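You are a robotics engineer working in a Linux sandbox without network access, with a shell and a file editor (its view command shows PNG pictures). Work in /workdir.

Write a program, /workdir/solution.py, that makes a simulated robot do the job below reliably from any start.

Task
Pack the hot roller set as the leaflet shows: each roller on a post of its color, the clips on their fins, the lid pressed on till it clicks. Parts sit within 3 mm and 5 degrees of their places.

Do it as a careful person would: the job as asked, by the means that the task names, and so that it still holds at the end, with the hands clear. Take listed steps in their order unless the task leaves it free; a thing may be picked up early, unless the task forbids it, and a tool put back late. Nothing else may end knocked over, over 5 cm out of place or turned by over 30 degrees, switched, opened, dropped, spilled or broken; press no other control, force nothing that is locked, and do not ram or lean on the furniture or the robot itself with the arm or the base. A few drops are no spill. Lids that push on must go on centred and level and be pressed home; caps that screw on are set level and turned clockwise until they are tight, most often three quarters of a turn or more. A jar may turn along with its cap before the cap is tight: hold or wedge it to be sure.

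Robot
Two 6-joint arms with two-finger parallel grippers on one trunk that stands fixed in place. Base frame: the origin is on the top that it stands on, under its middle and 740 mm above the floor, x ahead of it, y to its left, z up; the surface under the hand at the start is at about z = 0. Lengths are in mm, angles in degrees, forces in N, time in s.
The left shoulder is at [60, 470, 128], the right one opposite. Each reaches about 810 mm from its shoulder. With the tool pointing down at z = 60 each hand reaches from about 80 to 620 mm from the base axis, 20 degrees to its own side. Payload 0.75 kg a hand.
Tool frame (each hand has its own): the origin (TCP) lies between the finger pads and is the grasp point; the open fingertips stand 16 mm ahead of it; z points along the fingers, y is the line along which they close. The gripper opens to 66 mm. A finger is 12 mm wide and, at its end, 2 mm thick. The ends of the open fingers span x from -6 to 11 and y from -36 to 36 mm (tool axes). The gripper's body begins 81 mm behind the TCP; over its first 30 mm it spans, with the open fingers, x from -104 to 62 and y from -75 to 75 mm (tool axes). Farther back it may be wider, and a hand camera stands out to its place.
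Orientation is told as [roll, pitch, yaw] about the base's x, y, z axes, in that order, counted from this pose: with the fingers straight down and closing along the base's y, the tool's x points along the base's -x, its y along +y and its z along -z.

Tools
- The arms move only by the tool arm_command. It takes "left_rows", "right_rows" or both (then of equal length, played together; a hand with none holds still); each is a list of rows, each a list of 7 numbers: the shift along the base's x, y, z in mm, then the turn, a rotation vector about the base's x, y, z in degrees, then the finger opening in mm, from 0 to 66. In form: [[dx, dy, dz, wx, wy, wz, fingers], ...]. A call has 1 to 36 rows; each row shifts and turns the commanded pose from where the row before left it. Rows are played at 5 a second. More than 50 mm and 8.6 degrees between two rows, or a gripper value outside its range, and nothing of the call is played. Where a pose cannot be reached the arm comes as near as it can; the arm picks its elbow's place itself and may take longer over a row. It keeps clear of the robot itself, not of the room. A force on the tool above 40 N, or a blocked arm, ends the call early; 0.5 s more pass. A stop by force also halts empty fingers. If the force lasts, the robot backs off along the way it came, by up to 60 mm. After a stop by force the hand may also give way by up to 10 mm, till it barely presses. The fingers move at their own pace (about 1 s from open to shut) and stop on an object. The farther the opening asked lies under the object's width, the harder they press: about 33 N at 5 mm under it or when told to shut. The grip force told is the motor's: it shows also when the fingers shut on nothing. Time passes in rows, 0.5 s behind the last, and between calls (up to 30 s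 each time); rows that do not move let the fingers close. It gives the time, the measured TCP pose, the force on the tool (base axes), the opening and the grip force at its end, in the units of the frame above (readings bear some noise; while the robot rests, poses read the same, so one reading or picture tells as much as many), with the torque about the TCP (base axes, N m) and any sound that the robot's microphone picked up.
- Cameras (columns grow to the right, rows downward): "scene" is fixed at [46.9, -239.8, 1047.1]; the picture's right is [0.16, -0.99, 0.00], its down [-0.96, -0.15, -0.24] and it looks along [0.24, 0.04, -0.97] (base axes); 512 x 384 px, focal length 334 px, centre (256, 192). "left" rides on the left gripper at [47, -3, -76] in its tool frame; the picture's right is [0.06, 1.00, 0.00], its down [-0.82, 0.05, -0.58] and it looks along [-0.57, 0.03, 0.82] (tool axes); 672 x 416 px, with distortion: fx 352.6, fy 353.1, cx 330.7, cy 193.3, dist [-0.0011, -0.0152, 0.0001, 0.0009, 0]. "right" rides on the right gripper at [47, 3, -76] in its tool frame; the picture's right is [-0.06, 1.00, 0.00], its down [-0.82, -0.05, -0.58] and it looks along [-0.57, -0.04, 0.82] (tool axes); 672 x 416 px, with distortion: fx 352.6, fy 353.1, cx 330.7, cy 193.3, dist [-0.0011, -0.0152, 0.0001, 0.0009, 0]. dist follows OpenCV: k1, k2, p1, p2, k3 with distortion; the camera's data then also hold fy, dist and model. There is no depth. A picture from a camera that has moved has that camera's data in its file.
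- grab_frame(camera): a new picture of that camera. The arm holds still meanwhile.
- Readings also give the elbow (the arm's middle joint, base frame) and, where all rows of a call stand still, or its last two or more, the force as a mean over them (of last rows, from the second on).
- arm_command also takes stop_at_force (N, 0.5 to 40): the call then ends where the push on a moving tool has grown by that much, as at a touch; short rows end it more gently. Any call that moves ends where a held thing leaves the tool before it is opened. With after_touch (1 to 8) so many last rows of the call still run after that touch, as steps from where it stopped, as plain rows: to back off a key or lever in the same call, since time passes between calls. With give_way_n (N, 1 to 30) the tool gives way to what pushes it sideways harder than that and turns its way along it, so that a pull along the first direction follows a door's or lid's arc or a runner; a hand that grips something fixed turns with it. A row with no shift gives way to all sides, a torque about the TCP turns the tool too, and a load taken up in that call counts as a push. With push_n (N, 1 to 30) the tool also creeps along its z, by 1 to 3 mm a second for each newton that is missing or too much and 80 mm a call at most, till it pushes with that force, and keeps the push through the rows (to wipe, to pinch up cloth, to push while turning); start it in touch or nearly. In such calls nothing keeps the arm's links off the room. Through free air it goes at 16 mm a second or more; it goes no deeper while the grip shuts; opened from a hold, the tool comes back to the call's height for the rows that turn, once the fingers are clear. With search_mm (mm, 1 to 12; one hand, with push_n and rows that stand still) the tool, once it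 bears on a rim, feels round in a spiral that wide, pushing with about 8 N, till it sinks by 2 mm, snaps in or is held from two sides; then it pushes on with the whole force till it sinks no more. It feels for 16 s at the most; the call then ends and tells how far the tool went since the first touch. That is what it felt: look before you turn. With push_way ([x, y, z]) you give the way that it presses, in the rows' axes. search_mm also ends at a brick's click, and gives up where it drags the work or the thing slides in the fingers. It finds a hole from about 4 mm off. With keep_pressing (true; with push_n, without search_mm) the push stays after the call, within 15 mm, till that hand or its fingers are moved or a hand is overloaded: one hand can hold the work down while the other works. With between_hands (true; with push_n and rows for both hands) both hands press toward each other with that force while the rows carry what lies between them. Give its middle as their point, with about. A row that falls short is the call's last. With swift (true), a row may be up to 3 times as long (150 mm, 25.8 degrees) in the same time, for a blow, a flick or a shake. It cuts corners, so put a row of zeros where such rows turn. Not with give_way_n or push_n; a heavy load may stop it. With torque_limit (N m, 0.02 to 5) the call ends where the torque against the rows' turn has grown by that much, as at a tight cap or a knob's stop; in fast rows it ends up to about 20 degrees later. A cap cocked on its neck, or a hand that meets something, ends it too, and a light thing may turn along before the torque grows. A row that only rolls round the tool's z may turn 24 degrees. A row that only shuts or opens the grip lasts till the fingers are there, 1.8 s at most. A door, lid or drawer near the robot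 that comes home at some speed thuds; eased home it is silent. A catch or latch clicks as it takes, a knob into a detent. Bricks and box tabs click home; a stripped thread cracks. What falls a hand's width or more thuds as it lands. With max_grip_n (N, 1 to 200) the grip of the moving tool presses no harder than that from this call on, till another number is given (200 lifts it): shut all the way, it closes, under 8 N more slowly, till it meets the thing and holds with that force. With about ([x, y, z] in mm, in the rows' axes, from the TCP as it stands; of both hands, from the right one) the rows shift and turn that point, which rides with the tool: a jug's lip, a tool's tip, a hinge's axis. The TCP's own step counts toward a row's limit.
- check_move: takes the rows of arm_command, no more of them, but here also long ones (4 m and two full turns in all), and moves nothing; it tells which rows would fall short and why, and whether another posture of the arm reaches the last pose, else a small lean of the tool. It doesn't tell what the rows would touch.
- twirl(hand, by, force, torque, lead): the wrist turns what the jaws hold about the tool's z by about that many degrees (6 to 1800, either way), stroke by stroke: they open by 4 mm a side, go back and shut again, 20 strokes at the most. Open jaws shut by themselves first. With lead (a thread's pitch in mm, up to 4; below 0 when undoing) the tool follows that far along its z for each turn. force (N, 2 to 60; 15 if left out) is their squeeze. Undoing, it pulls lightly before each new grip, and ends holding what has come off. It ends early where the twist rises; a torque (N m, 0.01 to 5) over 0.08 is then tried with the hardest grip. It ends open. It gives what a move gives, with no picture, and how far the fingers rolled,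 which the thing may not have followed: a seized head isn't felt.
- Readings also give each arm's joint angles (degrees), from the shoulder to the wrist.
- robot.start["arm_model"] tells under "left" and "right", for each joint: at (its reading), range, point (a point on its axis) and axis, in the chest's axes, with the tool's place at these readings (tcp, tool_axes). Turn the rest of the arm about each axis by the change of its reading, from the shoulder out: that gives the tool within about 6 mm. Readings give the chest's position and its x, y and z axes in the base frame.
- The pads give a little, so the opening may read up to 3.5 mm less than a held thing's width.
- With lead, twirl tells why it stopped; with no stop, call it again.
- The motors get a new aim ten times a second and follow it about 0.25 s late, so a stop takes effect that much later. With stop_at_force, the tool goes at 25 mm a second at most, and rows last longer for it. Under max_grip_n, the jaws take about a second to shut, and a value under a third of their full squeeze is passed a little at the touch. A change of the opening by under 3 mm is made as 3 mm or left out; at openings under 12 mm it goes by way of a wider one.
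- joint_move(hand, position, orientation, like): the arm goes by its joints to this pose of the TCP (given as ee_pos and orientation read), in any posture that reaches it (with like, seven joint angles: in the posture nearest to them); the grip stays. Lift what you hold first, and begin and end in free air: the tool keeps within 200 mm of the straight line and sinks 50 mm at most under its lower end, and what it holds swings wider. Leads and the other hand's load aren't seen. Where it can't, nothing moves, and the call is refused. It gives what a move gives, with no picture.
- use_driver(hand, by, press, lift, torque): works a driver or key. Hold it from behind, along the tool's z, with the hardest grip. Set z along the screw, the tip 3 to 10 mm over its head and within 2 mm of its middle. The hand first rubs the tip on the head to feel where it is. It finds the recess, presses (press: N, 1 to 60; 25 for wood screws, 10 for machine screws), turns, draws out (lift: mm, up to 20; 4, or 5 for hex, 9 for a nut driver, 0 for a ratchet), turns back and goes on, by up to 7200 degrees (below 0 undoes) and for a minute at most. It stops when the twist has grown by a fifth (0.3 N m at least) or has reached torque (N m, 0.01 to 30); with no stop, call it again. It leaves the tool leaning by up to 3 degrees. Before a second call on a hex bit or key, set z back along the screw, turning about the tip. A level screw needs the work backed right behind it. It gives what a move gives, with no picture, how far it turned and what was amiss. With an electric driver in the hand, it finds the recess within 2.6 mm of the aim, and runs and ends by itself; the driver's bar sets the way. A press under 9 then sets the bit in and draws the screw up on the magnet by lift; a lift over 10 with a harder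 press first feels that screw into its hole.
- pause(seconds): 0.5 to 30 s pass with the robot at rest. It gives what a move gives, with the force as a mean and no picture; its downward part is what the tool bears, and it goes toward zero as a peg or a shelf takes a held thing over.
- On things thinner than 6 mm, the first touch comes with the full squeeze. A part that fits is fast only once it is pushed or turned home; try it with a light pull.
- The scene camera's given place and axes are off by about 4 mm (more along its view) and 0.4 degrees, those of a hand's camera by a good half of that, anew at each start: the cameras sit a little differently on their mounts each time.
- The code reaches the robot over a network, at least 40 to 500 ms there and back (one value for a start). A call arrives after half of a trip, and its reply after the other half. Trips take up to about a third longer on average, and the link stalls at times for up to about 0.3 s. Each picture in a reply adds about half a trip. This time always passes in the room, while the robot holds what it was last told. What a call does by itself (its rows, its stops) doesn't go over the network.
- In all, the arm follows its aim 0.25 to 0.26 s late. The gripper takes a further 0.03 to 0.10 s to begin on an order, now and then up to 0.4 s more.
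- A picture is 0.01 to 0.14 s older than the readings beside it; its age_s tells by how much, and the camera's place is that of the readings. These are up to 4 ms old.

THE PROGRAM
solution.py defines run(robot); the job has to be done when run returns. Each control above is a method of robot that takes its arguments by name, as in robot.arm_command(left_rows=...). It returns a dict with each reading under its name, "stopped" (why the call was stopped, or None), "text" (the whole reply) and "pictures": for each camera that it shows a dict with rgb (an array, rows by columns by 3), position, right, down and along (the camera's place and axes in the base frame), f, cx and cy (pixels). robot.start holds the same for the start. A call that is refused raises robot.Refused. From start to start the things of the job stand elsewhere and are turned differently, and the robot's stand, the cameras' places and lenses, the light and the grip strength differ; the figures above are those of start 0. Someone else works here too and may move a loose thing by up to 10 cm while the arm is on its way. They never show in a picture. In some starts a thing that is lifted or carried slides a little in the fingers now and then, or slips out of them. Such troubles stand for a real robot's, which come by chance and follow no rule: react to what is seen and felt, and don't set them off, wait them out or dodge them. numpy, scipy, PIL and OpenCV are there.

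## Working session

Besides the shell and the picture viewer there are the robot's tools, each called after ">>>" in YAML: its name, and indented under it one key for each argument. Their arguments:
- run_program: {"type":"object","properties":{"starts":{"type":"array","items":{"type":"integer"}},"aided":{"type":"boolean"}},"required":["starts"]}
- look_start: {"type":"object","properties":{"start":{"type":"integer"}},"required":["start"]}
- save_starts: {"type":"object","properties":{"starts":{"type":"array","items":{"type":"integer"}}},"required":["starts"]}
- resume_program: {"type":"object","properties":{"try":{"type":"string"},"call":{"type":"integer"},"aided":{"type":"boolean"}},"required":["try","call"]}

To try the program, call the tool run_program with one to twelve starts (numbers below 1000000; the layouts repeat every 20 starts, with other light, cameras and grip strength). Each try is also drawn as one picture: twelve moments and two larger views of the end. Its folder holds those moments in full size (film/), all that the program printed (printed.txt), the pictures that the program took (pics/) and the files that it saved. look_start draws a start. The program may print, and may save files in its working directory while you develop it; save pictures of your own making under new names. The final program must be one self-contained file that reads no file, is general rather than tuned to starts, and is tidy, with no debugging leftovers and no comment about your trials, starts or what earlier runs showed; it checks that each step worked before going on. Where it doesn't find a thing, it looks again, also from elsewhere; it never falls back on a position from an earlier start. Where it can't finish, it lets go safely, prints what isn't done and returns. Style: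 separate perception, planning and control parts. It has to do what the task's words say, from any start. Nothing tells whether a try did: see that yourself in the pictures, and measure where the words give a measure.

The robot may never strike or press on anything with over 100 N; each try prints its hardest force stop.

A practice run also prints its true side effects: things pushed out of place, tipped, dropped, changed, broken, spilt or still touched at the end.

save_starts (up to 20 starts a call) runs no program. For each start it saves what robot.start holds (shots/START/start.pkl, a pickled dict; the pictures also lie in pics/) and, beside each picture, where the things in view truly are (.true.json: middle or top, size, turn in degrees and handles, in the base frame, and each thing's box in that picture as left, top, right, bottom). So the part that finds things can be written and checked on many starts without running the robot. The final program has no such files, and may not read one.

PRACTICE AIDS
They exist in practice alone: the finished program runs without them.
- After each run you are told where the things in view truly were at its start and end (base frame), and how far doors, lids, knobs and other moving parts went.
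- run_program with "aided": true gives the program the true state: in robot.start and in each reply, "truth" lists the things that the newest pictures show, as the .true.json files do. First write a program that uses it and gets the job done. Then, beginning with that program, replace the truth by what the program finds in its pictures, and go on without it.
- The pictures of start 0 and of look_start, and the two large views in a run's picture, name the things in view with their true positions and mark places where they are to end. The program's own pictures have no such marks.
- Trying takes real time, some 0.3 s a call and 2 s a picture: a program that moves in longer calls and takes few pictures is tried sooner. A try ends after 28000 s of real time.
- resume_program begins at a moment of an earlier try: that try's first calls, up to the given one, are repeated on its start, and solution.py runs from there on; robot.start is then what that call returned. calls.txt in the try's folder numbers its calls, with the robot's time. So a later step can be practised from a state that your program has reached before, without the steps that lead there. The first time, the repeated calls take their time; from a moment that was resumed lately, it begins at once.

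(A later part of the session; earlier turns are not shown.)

```bash
cd /workdir && cat src/50_control.py src/60_job.py
```

```text
# ==================================================================================================
# Control
# ==================================================================================================

class Setback(Exception):
    """A step that did not work, and can be tried anew."""


def softness(joints):
    """How far the arm's weight bends each joint, and how far friction lets it trail its command."""
    upper, fore = np.sin(np.radians(np.cumsum(joints[1:3])))
    weight = upper + 0.7 * fore
    return (np.array([0, 1.1 * weight, 0.44 * fore, 0, 0, 0]),
            np.array([0.16, 0.39 + 0.67 * abs(weight), 0.42, 0.1, 0.24, 0.18]))


def rows_along(commands, opening):
    """The rows that lead through these poses, none of them too long."""
    rows = []
    for first, last in zip(commands, commands[1:]):
        shift, spin = (last - first)[:3, 3], turn_of(last[:3, :3] @ first[:3, :3].T)
        count = int(max(length(shift) / 49, length(spin) / 8.4)) + 1
        rows += [[*(np.r_[shift, spin] / count).round(4).tolist(), float(opening)]] * count
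    return rows


class Arm:
    """One arm. Poses given to it and told by it are true ones, by its calibration.

    Every move starts from the last reading, so that going to the same goal again makes up for what
    was missing.
    """

    def __init__(self, robot, side):
        self.robot, self.side = robot, side
        self.kinematics = Kinematics(robot.start["arm_model"][side], np.array(robot.start["chest position"]))
        self.calibration, self.balance = Calibration(self.kinematics), np.ones(3)
        self.lead, self.opening = np.zeros(6), FULL_OPENING         # lead: of each joint's command over the joint
        self.load, self.load_width = None, 0.0                      # the thing held, posed in the tool's frame
        self.clicked = False
        self.note(robot.start)
        self.mount = inverse(self.read) @ View(robot.start["pictures"][side]).camera

    def note(self, reply):
        axes = Rotation.from_euler("xyz", reply[f"{self.side}_orientation"], degrees=True).as_matrix()
        self.read = pose(axes @ POINTING_DOWN, reply[f"{self.side}_ee_pos"])
        self.width = reply[f"{self.side}_width"]
        self.listen(reply)

    def listen(self, reply):
        self.clicked |= any(word in str(reply.get("heard")) for word in ("snap", "click"))

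    @property
    def tool(self):
        return self.calibration.true_pose(self.read)

    @property
    def fingers(self):
        return Thing(fingers_shape(round(self.width)), self.tool)

    @property
    def carried(self):
        return Thing(self.load.shape, self.tool @ self.load.pose)

    @property
    def holding(self):
        return self.load is not None and self.width > 6

    def putting(self, goal):
        """The tool's pose that has the held thing at the goal."""
        return goal @ inverse(self.load.pose)

    def look(self):
        reply = self.robot.grab_frame(camera=self.side)
        self.listen(reply)
        view = View(reply["pictures"][self.side], self.balance)
        self.read = view.camera @ inverse(self.mount)
        view.camera = self.calibration.camera(self.kinematics.joints(self.read), self.mount)
        hidden = paint(view, [self.fingers])
        if self.load:
            hidden |= paint(view, [self.carried], "dark" if self.load.shape is LID else None)
        view.hidden = grown(hidden, 6)
        return view

    def send(self, rows, **options):
        """Play the rows. Gives why they were stopped, or None."""
        for start in range(0, len(rows), 36):
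            reply = self.robot.arm_command(**{f"{self.side}_rows": rows[start:start + 36]}, **options)
            self.note(reply)
            if self.load and (not self.holding or "left the tool" in str(reply["stopped"])):
                raise Setback(f"the {self.load.shape.name} slipped out of the hand")
            if reply["stopped"]:
                return reply["stopped"]
        return None

    def follow(self, goals, shift, spin, opening=None, **options):
        """Go through these poses, leading each joint by its sag and slack. Gives why it was stopped, or None."""
        self.opening = self.opening if opening is None else min(opening, FULL_OPENING)
        path = pace([self.read, *map(self.calibration.read_pose, goals)], shift, spin)
        joints, commands = self.kinematics.joints(np.array([self.read, *path])), []
        steps = np.diff(joints, axis=0, prepend=joints[:1])
        for now, step in zip(joints, steps):
            sag, slack = softness(now)
            self.lead = np.clip(self.lead + 12 * step, -slack, slack)
            commands.append(self.kinematics.forward(now - sag + self.lead))
        stopped = self.send(rows_along(commands, self.opening), **options)
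        reached = self.kinematics.joints(self.read)
        _, slack = softness(reached)
        pulled = (steps * (reached - joints[0]) >= 0).all(0) & (abs(reached - joints[0]) > 0.5)
        self.lead = np.clip(0 if stopped else self.lead + ~pulled * (joints[-1] - reached), -slack, slack)
        return stopped

    def go(self, *goals, opening=None, shift=25, spin=6):
        """Go through these poses in straight lines."""
        stopped = self.follow(goals, shift, spin, opening)
        if stopped or length(self.miss(goals[-1], PAD)) > 35:
            raise Setback(f"the {self.side} arm was {stopped or 'not able to get there'}")

    def travel(self, goal, opening=None):
        """Go there over the top of everything."""
        self.go(*plan_path(self.kinematics, self.tool, goal, self.load), opening=opening, shift=42, spin=7.5)

    def feel(self, goal, force=9, shift=5):
        """Go slowly toward the goal till something pushes back with this force. Tells whether it did."""
        return bool(self.follow([goal], shift, 2, stop_at_force=force))

    def miss(self, goal, point):
        """How far this point of the tool's frame is from where the goal has it."""
        return apply(goal, point) - apply(self.tool, point)

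    def grip(self, opening):
        self.opening = min(opening, FULL_OPENING)
        self.send([[0, 0, 0, 0, 0, 0, float(self.opening)]] * 2)


# ==================================================================================================
# The job
# ==================================================================================================

CALIBRATION_LOOKS = ((-40, 15, 290), (0, 0, 230), (35, 25, 260), (0, 30, 370), (0, 35, 230), (25, 5, 220))
NEAR_PLACES = ((-150, -60), (20, -200), (20, -340), (-150, -250))
FAR_PLACES = ((-60, -470), (100, -450), (120, -150), (0, 0), (-280, -200), (-280, -40), (-280, 120), (-150, 250),
              (100, 130), (0, 400))
LID_PLACES = ((0, 260), (-100, 260), (0, 380), (0, 130), (0, 0), (-140, 100), (0, -200))
NUDGES = ((0, 0), (0, 0), (2, 0), (-2, 0), (0, 2), (0, -2))


class Job:
    def __init__(self, robot):
        self.left, self.right = self.arms = Arm(robot, "left"), Arm(robot, "right")
        self.shoulders = [arm.kinematics.shoulder for arm in self.arms]
        self.scene, self.active = None, None
        self.troubles = []            # the places where a thing could not be taken

    # ---- Looking ---------------------------------------------------------------------------------

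    def other(self, arm):
        return self.left if arm is self.right else self.right

    def obstacles(self, but=None):
        return Obstacles(self.scene.things(but), self.scene.bench)

    def park(self, arm):
        rest = pose(tool_axes(0, 0), [*arm.kinematics.shoulder[:2] + [240, 0], 260])
        arm.travel(pose(arm.tool[:3, :3], rest[:3, 3]) if arm.load else rest)

    def use(self, arm):
        """Give the bench to this arm."""
        if arm is not self.active:
            self.park(self.other(arm))
            self.active = arm

    def look_at(self, arm, point, distance, swing=0, lean=10):
        tool = plan_view(arm, point, distance, self.obstacles(), swing, lean)
        if tool is None:
            raise Setback(f"the {arm.side} hand cannot look there")
        self.use(arm)
        arm.travel(tool, FULL_OPENING)
        return arm.look()

    def look_over(self, x, y, distance):
        """Look down at this place, given from the middle of the board, with the hand of its side."""
        point = self.scene.bench.pose[:3, 3] + [x, y, 35]
        return self.look_at(self.left if point[1] > 70 else self.right, point, distance, 0, 0)

    def find_case(self):
        for arm, y in ((self.left, 60), (self.right, -60), (self.left, 220), (self.right, -220)):
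            self.scene = Scene(self.shoulders, pose(place=[360, y, BOARD_TOP + DECK_HEIGHT]))
            case, share = search_case(self.look_at(arm, self.scene.case.middle, 380))
            if share > 0.25:
                self.scene = Scene(self.shoulders, case)
                return
        raise Setback("the case is nowhere to be seen")

    def calibrate(self):
        """Look at the case from several postures of each arm, to learn how their readings are off."""
        sightings = []
        for arm, way in ((self.left, -1), (self.right, 1)):
            for swing, lean, distance in CALIBRATION_LOOKS:
                view = self.look_at(arm, self.scene.case.middle + 20 * UP, distance, way * swing, lean)
                case = Thing(CASE, align_colours(view, [self.scene.case], 70) @ self.scene.case.pose)
                fit = fit_outlines([view], [case], [], (4, 4, 4, 20, 20, 20), reaches=(10, 8, 6, 4, 3, 2, 2))
                if fit.share > 0.6 and fit.edges > 250:
                    case.pose = fit.motion @ case.pose
                    arm.balance = arm.balance * white_balance(view, case)
                    sightings.append(sighting(arm.calibration, arm.kinematics.joints(arm.read), arm.mount,
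                                              view, case.pose, fit))
            if sum(seen.calibration is arm.calibration for seen in sightings) < 4:
                raise Setback(f"the {arm.side} camera does not show the case well")
        case, misfits = calibrate(sightings, self.scene.case.pose)
        self.scene = Scene(self.shoulders, case)
        if (misfits > 4).sum() > 1:
            raise Setback("the views of the case do not agree")

    def refind_case(self, arm):
        """Look for a case that has been moved."""
        for distance, swing in ((330, 0), (400, 25), (400, -25)):
            if self.scene.locate_case(self.look_at(arm, self.scene.case.middle, distance, swing)):
                return
        raise Setback("the case is nowhere to be seen")

    def seek(self, shape):
        """Look at one place after another where such a thing may be; yields after each look."""
        for x, y in LID_PLACES if shape is LID else NEAR_PLACES + FAR_PLACES:
            self.update(shape, [self.look_over(x, y, 370)])
            yield

    def update(self, shape, views):
        (self.scene.update_lid if shape is LID else self.scene.update)(views)

    def survey(self):
        """Get to know the case, the arms' errors, the parts and the lid."""
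        for last in (False, False, True):
            try:
                self.find_case()
                self.calibrate()
                break
            except Setback:
                if last:
                    raise
        for x, y in NEAR_PLACES:
            self.scene.update([self.look_over(x, y, 380)])
        any(self.scene.loose_of(LID) for _ in self.seek(LID))

    # ---- Taking ----------------------------------------------------------------------------------

    def trouble_with(self, thing):
        return sum(length(thing.middle - place) < 30 for place in self.troubles)

    def choose(self, slot):
        """The next step toward filling the slot.

        A thing that lies loose in the case comes first, and one that has given trouble last.
        """
        scene = self.scene

        def rank(plan):
            return plan.cost + 10 * self.trouble_with(plan.thing) - 100 * scene.over_case(plan.thing.middle)

        for _ in chain([None], self.seek(slot.shape)):
            plans = (plan_step(thing, slot, scene, self.arms) for thing in scene.loose_of(slot.shape))
            plan = min(filter(None, plans), key=rank, default=None)
            if plan and self.trouble_with(plan.thing) != 3:
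                break
        if not plan:
            raise Setback(f"no {slot.shape.name} is within reach")
        return plan

    def inspect(self, plan, slot):
        """Look at the thing from afar and from close by, and plan again by what is seen."""
        arm, scene = plan.arm, self.scene
        views = [self.look_at(arm, plan.thing.middle, 200 + slot.shape.radius, *plan_angle(arm, plan.thing))]
        for close in (False, True):
            if close:
                arm.travel(plan_close_view((plan.thing.pose @ plan.grip)[:3, :3], plan.thing.middle, self.obstacles()))
                views.append(arm.look())
            self.update(slot.shape, views)
            near = [thing for thing in scene.loose_of(slot.shape)
                    if length(thing.middle - plan.thing.middle) < (20 if close else 60)]
            thing = min(near, key=lambda thing: length(thing.middle - plan.thing.middle), default=None)
            if not thing or not scene.refine(thing, views):
                raise Setback(f"the {slot.shape.name} is no longer where it was")
            plan = plan_step(thing, slot, scene, [arm])
            if not plan:
                raise Setback(f"the {slot.shape.name} cannot be taken as it lies")
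        return plan

    def pick(self, plan):
        arm, thing = plan.arm, plan.thing
        tool = thing.pose @ plan.grip
        around = [other.highest for other in self.scene.things() if length(other.middle - thing.middle) < 90]
        clear = max(around) + 12 - lowest_point(tool)
        if length((arm.tool - tool)[:2, 3]) > 130 or length(turn_of(tool @ inverse(arm.tool))) > 25:
            arm.travel(lifted(tool))
        opening = self.obstacles(thing).opening(tool, plan.width)
        arm.go(raised(tool, clear + 25), raised(tool, clear + 8), opening=opening, shift=35)
        if not self.scene.confirm(thing, arm.look()):
            raise Setback(f"the {thing.shape.name} is no longer where it was")
        tool = thing.pose @ plan.grip
        arm.go(raised(tool, clear))
        for height in (8, 0, 0, 0):
            if length(arm.miss(tool, PAD) * [1, 1, 0.5]) > 1.7 and arm.feel(raised(tool, height)):
                if arm.miss(tool, PAD)[2] < -6:
                    raise Setback(f"something is in the way of taking the {thing.shape.name}")
                break
        arm.load_width = plan.width
        arm.grip(0)
        if abs(arm.width - plan.width + 2) > 5:
            raise Setback(f"the fingers missed the {thing.shape.name}")
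        arm.load = Thing(thing.shape, centred(inverse(arm.tool) @ thing.pose, plan.grip))
        self.scene.loose.remove(thing)

    def take(self, slot):
        """Take up a thing for the slot. Gives the plan for it."""
        plan = self.choose(slot)
        try:
            plan = self.inspect(plan, slot)
            self.pick(plan)
        except Setback:
            self.troubles.append(plan.thing.middle)
            raise
        return plan

    def measure_load(self, arm):
        """See how the thing sits in the hand. Gives the view."""
        view = arm.look()
        seen, share = fit_held(view, arm.carried, arm.fingers, self.scene.packed())
        arm.load.pose = inverse(arm.tool) @ seen
        if share < 0.3:
            raise Setback(f"the {arm.load.shape.name} does not show well in the hand")
        return view

    # ---- Putting ---------------------------------------------------------------------------------

    def release(self, arm):
        """Open the fingers as far as there is room, and draw them up."""
        arm.load, opening = None, self.obstacles().opening(arm.tool, max(arm.load_width, arm.width))
        arm.grip(opening)
        arm.go(raised(arm.tool, np.clip(TRAVEL_HEIGHT + 15 - lowest_point(arm.tool), 20, 50)), shift=20)

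    def seat(self, arm, slot, goal):
        """Lower the held thing into its slot and press it home; where it catches, try again a little aside."""
        scene, local = self.scene, inverse(self.scene.case.pose) @ goal

        def tool_at(level, nudge=(0, 0)):
            return arm.putting(scene.case.pose @ shifted(local, [*nudge, level]))

        def height():
            return (inverse(scene.case.pose) @ arm.carried.pose - local)[2, 3]

        def press(nudge):
            for force in slot.forces:
                before = height()
                arm.feel(tool_at(-10 - 1.6 * force, nudge), force, 4)
                if arm.clicked if slot is LID_SLOT else height() < 2.5 or before - height() < 1.5:
                    break
            return arm.clicked if slot is LID_SLOT else height() < 5.5

        top, arm.clicked = max(TRAVEL_HEIGHT - goal[2, 3], slot.entry + 40), False
        for nudge in NUDGES:
            arm.go(tool_at(top + 8), tool_at(top - 8), shift=35)
            arm.feel(tool_at(slot.entry + 24, nudge))
            if not scene.confirm_case(self.measure_load(arm)):
                raise Setback("the case is no longer where it was")
            for step in (15, 8, 5):
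                aim = tool_at(slot.entry + step, nudge)
                if step > 5 or length(arm.miss(aim, arm.load.pose[:3, 3])[:2]) > 1:
                    arm.feel(aim)
            if press(nudge):
                return
            print(slot.name, "caught", round(height(), 1))
            arm.go(raised(arm.tool, slot.entry + 15 - height()))
        raise Setback(f"the {slot.shape.name} does not go home")

    def insert(self, arm, slot, goal):
        """Put the held thing in its slot."""
        scene = self.scene
        arm.travel(plan_hover(arm, goal, scene.case.middle))
        if not scene.locate_case(self.measure_load(arm)):
            self.refind_case(self.other(arm))
            self.use(arm)
        goal = plan_placing(arm, slot_goals(scene.case, slot), self.obstacles())
        if goal is None:
            raise Setback(f"the {slot.shape.name} cannot be put in as it sits in the hand")
        arm.travel(lifted(arm.putting(goal), arm.load, TRAVEL_HEIGHT + 8))
        self.seat(arm, slot, goal)
        self.release(arm)
        scene.filled.append(slot)
        if slot is not LID_SLOT:
            self.check([slot], self.right if slot.shape is CLIP else arm)

    def check(self, slots, arm):
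        """Look whether these things sit in their slots; those that do not count as loose again."""
        scene = self.scene
        middle = np.mean([scene.seated(slot).middle for slot in slots], axis=0)
        for swing in (25, -10, -40) if arm is self.right else (-25, 10, 40):
            view = self.look_at(arm, middle, 190 + slots[0].shape.radius + 3 * len(slots), swing, 18)
            if scene.locate_case(view):
                slots = [slot for slot in slots if not scene.sits_right(slot, view)]
            if not slots:
                return
            print("doubt", [slot.name for slot in slots])
        scene.filled = [slot for slot in scene.filled if slot not in slots]
        scene.loose += [scene.seated(slot) for slot in slots]
        self.update(slots[0].shape, [view])
        raise Setback(f"the {slots[0].shape.name} does not sit right")

    def set_down(self, arm, goal):
        """Set the held thing down on the bench."""
        scene, thing = self.scene, Thing(arm.load.shape, goal)
        arm.travel(plan_hover(arm, goal, thing.middle))
        scene.update([self.measure_load(arm)])
        if room_at(thing.middle, thing.shape, scene.things()) < 0:
            raise Setback(f"the place for the {thing.shape.name} is taken")
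        arm.travel(arm.putting(raised(goal, 75)))
        arm.go(arm.putting(raised(goal, 30)))
        self.measure_load(arm)
        arm.feel(arm.putting(raised(goal, 12)))
        arm.feel(arm.putting(raised(goal, -12)), 5, 3)
        self.release(arm)
        scene.loose.append(thing)

    def free_hand(self):
        """After a setback: set down what a hand still holds, or look where it has fallen."""
        scene = self.scene
        for arm in self.arms:
            if arm.holding:
                shape = arm.load.shape
                self.use(arm)
                arm.go(lifted(arm.tool, arm.load))
                spots = scene.lid_spots() if shape is LID else scene.shared_spots() + scene.spare_spots()
                spots = free_spots(arm.carried, spots, scene.things(), 12)
                goals = (plan_placing(arm, resting_goals(shape, spots, [rest]), self.obstacles()) for rest, _ in shape.rests)
                goal = next((goal for goal in goals if goal is not None), None)
                if goal is None:
                    raise Setback(f"there is no room to set the {shape.name} down")
                self.set_down(arm, goal)
            elif not arm.opening:
                fallen = arm.load and arm.carried
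                self.release(arm)
                if fallen:
                    self.update(fallen.shape, [self.look_at(arm, np.r_[fallen.middle[:2], 30], 380, 0, 0)])

    def fill(self, slot):
        """Get a thing of the right kind into the slot, in as many steps and tries as it takes."""
        for _ in range(12):
            try:
                self.free_hand()
                if slot in self.scene.filled:
                    return
                plan = self.take(slot)
                if plan.slot:
                    self.insert(plan.arm, slot, plan.goal)
                else:
                    self.set_down(plan.arm, plan.goal)
            except Setback as setback:
                print(f"{slot.name}: {setback}")

    def missing(self, slots):
        return [slot for slot in slots if not self.scene or slot not in self.scene.filled]

    def do(self):
        self.survey()
        for _ in range(3):
            for slot in self.missing(SLOTS):
                self.fill(slot)
            if self.missing(SLOTS):
                return
            try:
                self.check(SLOTS, self.right)
            except Setback as setback:
                print(f"On a last look, {setback}")
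            else:
                return self.fill(LID_SLOT)

    def finish(self):
        """Let go of everything, take the hands away and tell what is not done."""
        for step in (self.free_hand, *(partial(self.park, arm) for arm in self.arms)):
            try:
                step()
            except Setback as setback:
                print(setback)
        missing = self.missing(SLOTS + [LID_SLOT])
        print("Not in place: " + ", ".join(slot.name for slot in missing) if missing else "The set is packed and shut.")


def run(robot):
    job = Job(robot)
    try:
        job.do()
    except (Setback, robot.Refused) as reason:
        print(f"Cannot go on: {reason}")
    job.finish()
```

```bash
cd /workdir && cat build.sh hook.py dev.py replay.py dump.py t.sh /tmp/ed.py /tmp/pl.py /tmp/r1.sh; ls runs | tail -40
```

```text
#!/bin/sh
# build.sh [extra files]: development build;  build.sh final: the final program
cd /workdir
if [ "$1" = final ]; then cat src/[1-6]*.py > solution.py; else cat src/[1-6]*.py hook.py "$@" > solution.py; fi
python3 -c "import solution" && wc -l solution.py


# ---- development hook (not part of the final program) ----
import pickle, time, traceback


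class Recorder:
    def __init__(self, robot):
        self.robot, self.start, self.n, self.Refused, self.t = robot, robot.start, 0, robot.Refused, 0.0
        self.file = open("log.pkl", "wb")
        self.keep(robot.start)

    def keep(self, entry):
        pickle.dump(entry, self.file)
        self.file.flush()

    def __getattr__(self, name):
        def call(**args):
            self.n += 1
            try:
                reply = getattr(self.robot, name)(**args)
            except self.robot.Refused as e:
                self.keep((name, args, {"refused": str(e)}))
                raise
            kept = dict(reply)
            kept["pictures"] = {c: dict(p, rgb=cv2.imencode(".png", p["rgb"])[1]) for c, p in reply.get("pictures", {}).items()}
            self.keep((name, args, kept))
            self.t = reply.get("time", self.t)
            return reply
        return call


_run, _print, _rec = run, print, []


def print(*a):
    _print(*(["#%d" % _rec[0].n] if _rec else []), *a, flush=True)


def run(robot):
    rec = Recorder(robot)
    _rec.append(rec)
    try:
        DEV(rec) if "DEV" in globals() else _run(rec)
    except Exception:
        print(traceback.format_exc()[-700:])
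    finally:
        print("t", rec.t, "cpu", round(time.process_time()))
import glob,pickle,sys
for _f in sorted(glob.glob('/workdir/src/[1-6]*.py')): exec(compile(open(_f).read(),_f,'exec'))
sys.path.insert(0,'/workdir')
from plot import *
np.set_printoptions(precision=2,suppress=True,linewidth=200)
def read_pose_of(r,h): return pose(Rotation.from_euler('xyz',r[h+'_orientation'],degrees=True).as_matrix()@POINTING_DOWN,r[h+'_ee_pos'])
def overlay(view,things,others=(),zoom=1,col=(255,255,0),im=None):
    im=cv2.resize(view.rgb.clip(0,255).astype(np.uint8),None,fx=zoom,fy=zoom,interpolation=cv2.INTER_CUBIC) if im is None else im
    for t in things:
        P,n,so=outline(view,t,3/zoom); uv=view.project(P); k=view.shows(uv,0)
        if not k.any(): continue
        met,_=trace(view,(uv-.7*n)[k],list(things)+list(others))
        for u in uv[k][met==so[k]]: cv2.circle(im,tuple(np.round((u+.5)*zoom-.5).astype(int)),0,col,-1)
    return im
def old_run(run):
    """calibrated views of an exploration run"""
    log=pickle.load(open(f'/workdir/runs/{run}/log.pkl','rb')); st=log[0][1]
    cal={h:Calibration(Kinematics(st['arm_model'][h],st['chest position'])) for h in('left','right')}
    V=[]
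    for tag,h,T,r,g in log[1:]:
        if g is None: continue
        c=list(g['pictures'])[0]; v=View(g['pictures'][c]); v.tag=tag; v.hand=c; v.r=r
        Tt=read_pose_of(r,c); v.q=cal[c].kinematics.joints(Tt); v.mount=inverse(Tt)@v.camera; v.cal=cal[c]
        v.hidden=grown(paint(v,[Thing(fingers_shape(round(r[c+'_width'])),Tt)]),6); V.append(v)
    S=[];case=None
    for v in V:
        if v.tag!='cal': continue
        if case is None: case,sc=search_case(v); print('search',case[:3,3],heading(case[:3,0]),sc)
        c=Thing(CASE,case); c.pose=align_colours(v,[c])@c.pose
        f=fit_outlines([v],[c],[],[4,4,4,20,20,20],reaches=(10,8,6,4,3,2,2)); c.pose=f.motion@c.pose
        S.append(sighting(v.cal,v.q,v.mount,v,c.pose,f)); print(f.edges,round(f.share,2),end=' | ')
    case,mis=calibrate(S,case); print('\ncase',case[:3,3],heading(case[:3,0]),mis)
    for v in V: v.camera=v.cal.camera(v.q,v.mount)
    return V,Thing(CASE,case),st,cal
import json
def truth_things(n):
    out=[]
    seen=set()
    for f in sorted(glob.glob(f'/workdir/shots/{n%20}/pics/*.true.json')):
        for t in json.load(open(f))['things']:
            k=(t['name'],tuple(t['centre']))
            if k in seen: continue
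            seen.add(k); c=np.array(t['centre'],float)
            sh={'large hot roller':ROLLERS['teal'],'medium hot roller':ROLLERS['purple'],'small hot roller':ROLLERS['pink'],'roller clip':CLIP,'roller case lid':LID}.get(t['name'])
            if sh is None: continue
            th=Thing(sh,pose(about_z(t['yaw']+90),c-sh.middle)); th.t=t; out.append(th)
    return out
def crop(view,thing,things,size=260,others=(),draw=True):
    uv=view.project(apply(thing.pose,thing.shape.points)); c=(uv.min(0)+uv.max(0))/2; half=(uv.max(0)-uv.min(0)).max()*.65+4; z=size/2/half
    M=np.array([[z,0,size/2-z*c[0]],[0,z,size/2-z*c[1]]]); im=cv2.warpAffine(view.rgb,M,(size,size),flags=cv2.INTER_CUBIC).clip(0,255); im=(255*(im/255)**.75).astype(np.uint8)
    for t in (things if draw else []):
        P,n,so=outline(view,t,5/z); u=view.project(P); k=view.shows(u,0)
        if not k.any(): continue
        met,_=trace(view,(u-.7*n)[k],list(things)+list(others))
        for p in u[k][met==so[k]]: cv2.circle(im,tuple(np.round(p*z+M[:,2]).astype(int)),0,(255,255,0),-1)
    return np.ascontiguousarray(im[::-1,::-1,::-1])
def hull_dist(px,corners):
    h=cv2.convexHull(corners.astype(np.float32))[:,0].astype(float); s=np.roll(h,-1,0)-h; L=np.linalg.norm(s,axis=1); k=L>1e-4; n=s[k,::-1]*[1,-1]/L[k,None]
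    return ((px[:,None]-h[k])*n).sum(2).max(1)
def fit_shape(views,build,p,free,T0,others=(),reaches=(4,3,3,2,2),cam=.4,prior=3.):
    """fit shape parameters, pose (x y z yaw) and small camera shifts"""
    x=np.zeros(len(free)+4+2*len(views)); p0=dict(p); C0=[v.camera.copy() for v in views]
    def mk(x):
        q=dict(p0); q.update({k:p0[k]+x[i] for i,k in enumerate(free)}); n=len(free)
        for j,v in enumerate(views): v.camera=C0[j]@pose(place=[*x[n+4+2*j:n+6+2*j],0])
        return q,Thing(build(q),pose(about_z(x[n+3])@T0[:3,:3],T0[:3,3]+x[n:n+3]))
    for R in reaches:
        q,t=mk(x); obs=[]
        for v in views:
            P,n,off=find_edges(v,[t],list(others),R); k=~np.isnan(off); P,n,off=P[k],n[k],off[k]; uv=v.project(P)
            met,_=trace(v,uv-.7*n,[t]); obs.append([(uv+n*off[:,None])[met==s] for s in t.shape.solids])
        def res(x):
            q,t=mk(x); r=[hull_dist(o,v.project(apply(t.pose,s.points))) for v,ob in zip(views,obs) for s,o in zip(t.shape.solids,ob) if len(o)]
            return np.r_[np.concatenate(r),x[:len(free)]/prior,x[len(free)+4:]/cam]
        def jac(x):
            r=res(x); return np.column_stack([(res(x+.05*e)-r)/.05 for e in np.eye(len(x))])
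        s=least_squares(res,x,jac,loss='cauchy',f_scale=.6,max_nfev=4); x=s.x
    q,t=mk(x); print({k:round(float(q[k]),1) for k in free},'pose',t.pose[:3,3],round(heading(t.pose[:3,0]),1),'n',len(s.fun),'med',np.median(abs(s.fun)).round(2))
    return q,t
def mkview(d):
    v=View(dict(rgb=np.zeros((8,8,3),np.uint8),f=1,cx=0,cy=0,right=[1,0,0],down=[0,1,0],along=[0,0,1],position=[0,0,0]))
    v.rgb=d['rgb'].astype(np.float32); v.size=np.array(v.rgb.shape[1::-1]); v.matrix=d['matrix']; v.distortion=d['distortion']; v.camera=d['camera'].copy()
    v.hidden=np.zeros(v.rgb.shape[:2],bool); v.glare=v.rgb.max(2)>235; v.tints=v.measure_tints(); v.colours={n:t>1 for n,t in v.tints.items()}; v.tool=d['tool']; v.width=d['width']; v.k=d['k']; v.side=d['side']; return v
def shape_named(n): return {s.name:s for s in [*PARTS,CASE,LID,ARM_BASE]}[n]
def load_dump(run):
    V,L,case=pickle.load(open(f'/tmp/d_{run}.pkl','rb')); C={}
    def view(k):
        if k not in C: C[k]=mkview(V[k]); C[k].hidden=V[k]['hidden'].copy(); C[k].where=V[k]['where']
        return C[k]
    for l in L: l['O']=[Thing(shape_named(n),p) for n,p in l['others']]
    return view,L,case,V
def joint_fit(samples,build,p,free,reaches=(4,3,2),prior=1.,sig=None):
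    """samples: (views, pose, others, spread6); shared shape parameters, a pose step for each"""
    n=len(free); x=np.zeros(n); Y=np.zeros((len(samples),6))
    def shape(x): return build({**p,**{k:p[k]+x[i] for i,k in enumerate(free)}})
    def placed(sh,s,y): return Thing(sh,nudged(s[1],y,apply(s[1],sh.middle)))
    for R in reaches:
        sh=shape(x); OB=[]
        for s,y in zip(samples,Y):
            t=placed(sh,s,y); ob=[]
            for v in s[0]:
                P,nn,off=find_edges(v,[t],list(s[2]),R); k=~np.isnan(off); P,nn,off=P[k],nn[k],off[k]; uv=v.project(P)
                met=trace(v,uv-.7*nn,[t])[0] if k.any() else np.zeros(0,object); ob.append([(uv+nn*off[:,None])[met==so] for so in sh.solids])
            OB.append(ob)
        def res(sh,i,y):
            t=placed(sh,samples[i],y); return np.concatenate([np.zeros(0)]+[hull_dist(o,v.project(apply(t.pose,so.points))) for v,ob in zip(samples[i][0],OB[i]) for so,o in zip(sh.solids,ob) if len(o)])
        for it in range(2):
            sh=shape(x); shs=[shape(x+.05*e) for e in np.eye(n)]; H=np.eye(n)/prior**2; g=-x/prior**2; back=[]; E=[]
            for i,s in enumerate(samples):
                r=res(sh,i,Y[i]); A=np.column_stack([(res(z,i,Y[i])-r)/.05 for z in shs]); B=np.column_stack([(res(sh,i,Y[i]+.05*e)-r)/.05 for e in np.eye(6)])
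                w=.1/(1+(r/.7)**2); Pm=np.diag(1/np.array(s[3],float)**2); D=np.linalg.inv(B.T@(B*w[:,None])+Pm); C=A.T@(B*w[:,None]); gb=-B.T@(w*r)-Pm@Y[i]
                H=H+A.T@(A*w[:,None])-C@D@C.T; g=g-A.T@(w*r)-C@D@gb; back.append((D,C,gb)); E.append(abs(r))
            dx=np.linalg.solve(H,g); x=x+dx
            for i,(D,C,gb) in enumerate(back): Y[i]+=D@(gb-C.T@dx)
    q={**p,**{k:round(float(p[k]+x[i]),2) for i,k in enumerate(free)}}; print(q,'sd',np.sqrt(np.diag(np.linalg.inv(H))),'med',np.median(np.concatenate(E)).round(2),len(samples))
    return q,[placed(shape(x),s,y) for s,y in zip(samples,Y)],Y

def load_log(run):
    f=open(f'/workdir/runs/{run}/log.pkl','rb'); first=pickle.load(f); log=[]
    if isinstance(first,tuple): return first
    while True:
        try: log.append(pickle.load(f))
        except Exception: return first,log
def raw_views(run):
    """views of a dumped try, made anew from its raw pictures with the present white balance"""
    V,L,case=pickle.load(open(f'/tmp/d_{run}.pkl','rb')); st,log=load_log(run); B={'left':np.ones(3),'right':np.ones(3)}; C={}
    def view(k,cache=True):
        if k in C: return C[k]
        n,a,r=log[k-1]; p=dict(r['pictures'][a['camera']]); p['rgb']=cv2.imdecode(p['rgb'],1); v=View(p,B[a['camera']]); v.camera=V[k]['camera'].copy(); v.hidden=V[k]['hidden']; v.where=V[k]['where']; v.k=k; v.tool=V[k]['tool']; v.width=V[k]['width']; v.side=a['camera']
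        if cache: C[k]=v
        return v
    for l in L:
        if l['name']=='case' and l['where'].endswith('calibrate') and l['share']>.6:
            s=V[l['k']]['side']; B[s]=B[s]*white_balance(view(l['k'],False),Thing(CASE,l['after']))
    SN,cal=pickle.load(open(f'/tmp/s_{run}.pkl','rb'))
    def scene(k):
        s=[s for s in SN if s['k']<=k] or SN[:1]; s=s[-1]; sc=Scene([np.array([60,470,128.]),np.array([60,-470,128.])],s['bench']+np.diag([0,0,0,0])); sc.case.pose=s['case'].copy()
        sc.loose=[Thing(shape_named(n),p.copy()) for n,p in s['loose']]; sc.filled=[x for x in SLOTS+[LID_SLOT] if x.name in s['filled']]; return sc
    return view,scene,V,L
"""exec after setting RUN (and optionally CURRENT=True): replays a try; fills LOOKS_, CALLS, FITS"""
import pickle,sys,glob,copy,io,contextlib
sys.path.insert(0,'/workdir')
exec(open('/workdir/dev.py').read())
_src=open(f'/workdir/runs/{RUN}/solution.py').read()
if globals().get('CURRENT'): _src=''.join(open(f).read() for f in sorted(glob.glob('/workdir/src/[1-6]*.py')))+_src[_src.index('\n\n# ---- development hook'):]
exec(compile(_src,'sol','exec'))
class End(BaseException): pass
class Fake:
    class Refused(Exception): pass
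    def __init__(s): s.start,s.log=load_log(RUN); s.k=0; s.t=0
    def __getattr__(s,name):
        def call(**a):
            if s.k>=min(len(s.log),globals().get('UPTO',9999)): raise End()
            n,args,r=s.log[s.k]; s.k+=1
            if n!=name or (n=='grab_frame' and a!=args): print('DIVERGED at',s.k,name,n); raise End()
            if 'refused' in r: raise s.Refused(r['refused'])
            r=dict(r); r['pictures']={c:dict(p,rgb=cv2.imdecode(p['rgb'],1)) for c,p in r['pictures'].items()}; s.t=r.get('time',s.t); s.last=r; s.args=args
            return r
        return call
robot=Fake(); VIEWS={}; CALLS={}; FITS=[]; JOB=[]; STACK=[]
def wrap_(owner,name,after=None,before=None):
    f=owner[name] if isinstance(owner,dict) else getattr(owner,name)
    def g(*a,**k):
        if before: before(*a,**k)
        STACK.append(name)
        try: r=f(*a,**k)
        finally: STACK.pop()
        if after: after(r,*a,**k)
        return r
    owner.__setitem__(name,g) if isinstance(owner,dict) else setattr(owner,name,g)
def _look(v,arm): v.k=robot.k; v.arm=arm; v.tool=arm.tool; v.where='/'.join(STACK); VIEWS[robot.k]=v
wrap_(Arm,'look',_look)
AIM=[None]
def _aim(arm,goals,*a,**k): AIM[0]=goals[-1]
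wrap_(Arm,'follow',None,_aim)
def _send(r,arm,rows,**o):
    CALLS[robot.k]=dict(arm=arm,aim=AIM[0],read=arm.read.copy(),tool=arm.tool,reply=robot.last,where='/'.join(x for x in STACK if x not in('follow','rest')),n=len(rows),load=arm.carried if arm.load else None,o=o); AIM[0]=None
wrap_(Arm,'send',_send)
def _fit(f,views,things,others,*a,**k): FITS.append(dict(k=robot.k,fit=f,views=views,before=[Thing(t.shape,t.pose.copy()) for t in things],after=[Thing(t.shape,f.motion@t.pose) for t in things],others=[Thing(t.shape,t.pose.copy()) for t in others],where='/'.join(STACK)))
wrap_(globals(),'fit_outlines',_fit)
wrap_(Job,'__init__',lambda r,j,*a:JOB.append(j))
for _c in(Job,Arm,Scene):
    for _n,_f in list(vars(_c).items()):
        if callable(_f) and _n not in('__init__','look','send','do','note','follow','use','fill','seek','missing','putting','miss','seated','packed','things','loose_of','ground','in_bounds'): wrap_(_c,_n)
def play(quiet=False):
    try:
        with contextlib.redirect_stdout(io.StringIO() if quiet else sys.stdout): DEV(robot) if 'DEV' in globals() else _run(robot)
    except End: pass
def show_fit(F,zoom=1):
    v=F['views'][-1]; im=overlay(v,F['before'],F['others'],zoom,(255,0,0)); im=overlay(v,F['after'],F['others'],zoom,(255,255,0),im)
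    im=np.ascontiguousarray(im[::-1,::-1,::-1]); cv2.putText(im,f"{F['k']} {F['where'].split('/')[-1]} {F['fit'].edges} {F['fit'].share:.2f}",(5,18),0,.6,(0,255,0),2); return im
def show_view(k,things=(),scale=1):
    im=np.ascontiguousarray(overlay(VIEWS[k],list(things))[::-1,::-1,::-1]); im=cv2.resize(im,None,fx=scale,fy=scale,interpolation=cv2.INTER_AREA); cv2.putText(im,f"{k} {VIEWS[k].where}",(5,18),0,.55,(0,255,0),2); return im
def list_fits(a=0,b=9999):
    for F in FITS:
        if a<=F['k']<=b: print(F['k'],F['where'],F['before'][0].shape.name,F['fit'].edges,round(F['fit'].share,2),'rot',turn_of(F['fit'].motion).round(1),'d',(F['after'][0].middle-F['before'][0].middle).round(1),'at',F['after'][0].middle.round(1))
def list_calls(a=0,b=9999,only=''):
    for k,c in CALLS.items():
        if a<=k<=b and only in c['where']:
            arm=c['arm']; r=c['reply']; s=arm.side; q=arm.kinematics.joints(c['read']); Rq=about_z(q[0])
            e='' if c['aim'] is None else f"err {(Rq.T@(c['tool']-c['aim'])[:3,3]).round(1)} {length(turn_of(c['tool']@inverse(c['aim']))):.1f}"
            print(k,f"{r['time']:.0f}",s[0],c['where'][-20:],c['n'],'tcp',c['tool'][:3,3].round().astype(int),e,'F',np.round(r[s+'_ft_force']).astype(int),'w',r[s+'_width'],('foot '+str(c['load'].pose[:3,3].round(1))) if c['load'] else '',r.get('heard',''),(r['stopped'] or '')[:60])
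"""dump.py RUN: replays a try; writes /tmp/d_RUN.pkl and /tmp/t_RUN.txt (calls, fits and prints in order)"""
import sys,pickle
RUN=sys.argv[1]
exec(open('/workdir/replay.py').read())
import builtins
PR=[]
_print=builtins.print
def _p(*a,**k): PR.append((robot.k,' '.join(map(str,a))))
print=_p
SNAP=[]
def _snap(r,job,*a,**k):
    s=job.scene; SNAP.append(dict(k=robot.k,case=s.case.pose.copy(),bench=s.bench.pose.copy(),loose=[(t.shape.name,t.pose.copy()) for t in s.loose],filled=[x.name for x in s.filled]))
wrap_(Job,'update',_snap)
def _plan(r,job,plan,*a,**k): _p('PLAN',plan.arm.side,plan.thing.shape.name,plan.thing.middle.round(1),'tilt',round(plan.thing.tilt),'slot',plan.slot and plan.slot.name,'cost',round(plan.cost,1),'pad',apply(plan.grip,PAD).round(),'across',plan.grip[:3,1].round(1),'lean',round(float(leans(plan.thing.pose@plan.grip))),round(float(leans(plan.goal@plan.grip))))
wrap_(Job,'pick',None,lambda job,plan:_plan(None,job,plan))
try: DEV(robot) if 'DEV' in globals() else _run(robot)
except End: pass
print=_print
def vd(v):
    c=[c for c in CALLS if c<v.k and CALLS[c]['arm'] is v.arm]
    return dict(k=v.k,rgb=v.rgb.astype(np.float16),camera=v.camera,matrix=v.matrix,distortion=v.distortion,tool=v.tool,width=CALLS[max(c)]['reply'][v.arm.side+'_width'],side=v.arm.side,hidden=v.hidden,where=v.where)
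V={k:vd(v) for k,v in VIEWS.items()}
FITS=[F for i,F in enumerate(FITS) if not(F['before'][0].shape.colour=='clear' and i+1<len(FITS) and FITS[i+1]['before'][0].shape.colour=='clear')]
L=[dict(k=F['k'],where=F['where'],name=F['before'][0].shape.name,before=F['before'][0].pose,after=F['after'][0].pose,also=[(t.shape.name,t.pose) for t in F['after'][1:]],others=[(t.shape.name,t.pose) for t in F['others'] if t.shape.name not in('hand','fingers')],views=[v.k for v in F['views']],share=F['fit'].share,edges=F['fit'].edges) for F in FITS]
pickle.dump((V,L,JOB[0].scene.case.pose),open(f'/tmp/d_{RUN}.pkl','wb'))
pickle.dump((SNAP,{a.side:a.calibration.values for a in JOB[0].arms}),open(f'/tmp/s_{RUN}.pkl','wb'))
lines=[]
for k,c in CALLS.items():
    arm=c['arm']; r=c['reply']; s=arm.side
    e='' if c['aim'] is None else f"err {(c['tool']-c['aim'])[:3,3].round(1)} {length(turn_of(c['tool']@inverse(c['aim']))):.1f}"
    lines.append((k,0,' '.join(map(str,[k,s[0],c['where'][-16:],c['n'],'tcp',c['tool'][:3,3].round().astype(int),e,'F',np.round(r[s+'_ft_force']).astype(int),'w',r[s+'_width'],('foot '+str(c['load'].pose[:3,3].round(1))+' t%.1f'%c['load'].tilt) if c['load'] else '',r.get('heard',''),('STOP' if 'force' in (r['stopped'] or '') else (r['stopped'] or '')[:60])]))))
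for F in FITS: lines.append((F['k'],1,' '.join(map(str,[F['k'],'  fit','/'.join(F['where'].split('/')[-3:]),F['before'][0].shape.name,F['fit'].edges,round(F['fit'].share,2),'rot',turn_of(F['fit'].motion).round(1),'d',(F['after'][0].middle-F['before'][0].middle).round(1),'at',F['after'][0].middle.round(1)]))))
for k,t in PR: lines.append((k,2,f'{k} >>> {t}'))
import re
open(f'/tmp/t_{RUN}.txt','w').write('\n'.join(re.sub(r' +',' ',l[2]).replace('[ ','[').replace(' ]',']') for l in sorted(lines,key=lambda l:l[:2]))+'\n')
print(RUN,len(robot.log))
#!/bin/sh
# t.sh RUN a b: the lines of a replayed try
awk -v a=$2 -v b=$3 '$1>=a && $1<=b' /tmp/t_$1.txt
def sub(f,a,b,n=1):
    f='/workdir/src/'+{'G':'10_geometry','M':'20_models','P':'30_perception','S':'35_scene','L':'40_planning','C':'50_control','J':'60_job'}[f]+'.py'
    s=open(f).read(); assert s.count(a)==n,(f,a,s.count(a)); open(f,'w').write(s.replace(a,b))
exec(open('/workdir/dev.py').read())
import time
class R: pass
Y0={**{n:-30 for n in(0,1,3,6,7,9,12,15,18)},**{n:20 for n in(5,10,13,16,19)},**{n:70 for n in(2,4,11,14,17)},8:120}
for n in map(int,sys.argv[1:]):
    r=R(); r.start=pickle.load(open(f'/workdir/shots/{n}/start.pkl','rb')); job=Job(r)
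    sc=job.scene=Scene(job.shoulders,pose(place=[358,Y0[n],51.4])); sc.loose=truth_things(n); out=[]; t0=time.time()
    for slot in SLOTS+[LID_SLOT]:
        o=''
        for _ in range(4):
            p=cheapest(*(plan_step(t,slot,sc,job.arms) for t in sc.loose_of(slot.shape)))
            if not p: o+='NONE'; break
            q=p.arm.kinematics.joints(p.arm.kinematics.drawn_in(lifted(p.goal@p.grip,Thing(p.thing.shape,inverse(p.grip)))))
            o+=f"{p.arm.side[0]}{p.cost:.0f}/{leans(p.goal@p.grip):.0f}/{q[2]:.0f} "; sc.loose.remove(p.thing)
            if p.slot: sc.filled.append(slot); break
            sc.loose.append(Thing(p.thing.shape,p.goal))
        out.append(o.strip())
    print(n,Y0[n],' | '.join(out),round(time.time()-t0))
R=$(ls /tmp/d_01[24]_*.pkl | sed 's/.*d_//; s/.pkl//' | grep -v "130\|014_start12"); python3 /tmp/r1.py $(echo $R | cut -d' ' -f1-9) > /tmp/o1 2>&1 & python3 /tmp/r1.py $(echo $R | cut -d' ' -f10-) > /tmp/o2 2>&1; wait; cat /tmp/o1 /tmp/o2 | sed 's/  */ /g; s/ roller//g; s/\. / /g; s/\.\]/]/g; s/ vis [0-9.]*//g'
008_start1
008_start5
009_start101
009_start102
009_start105
009_start108
010_start101
010_start102
010_start103
010_start104
011_start101
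011_start104
011_start106
011_start107
012_start120
012_start121
012_start122
012_start123
012_start124
012_start125
012_start126
012_start127
012_start128
012_start129
012_start130
012_start131
014_start121
014_start125
014_start130
014_start132
014_start133
014_start134
014_start135
014_start136
014_start137
014_start138
014_start139
014_start140
016_start3
017_start0
```

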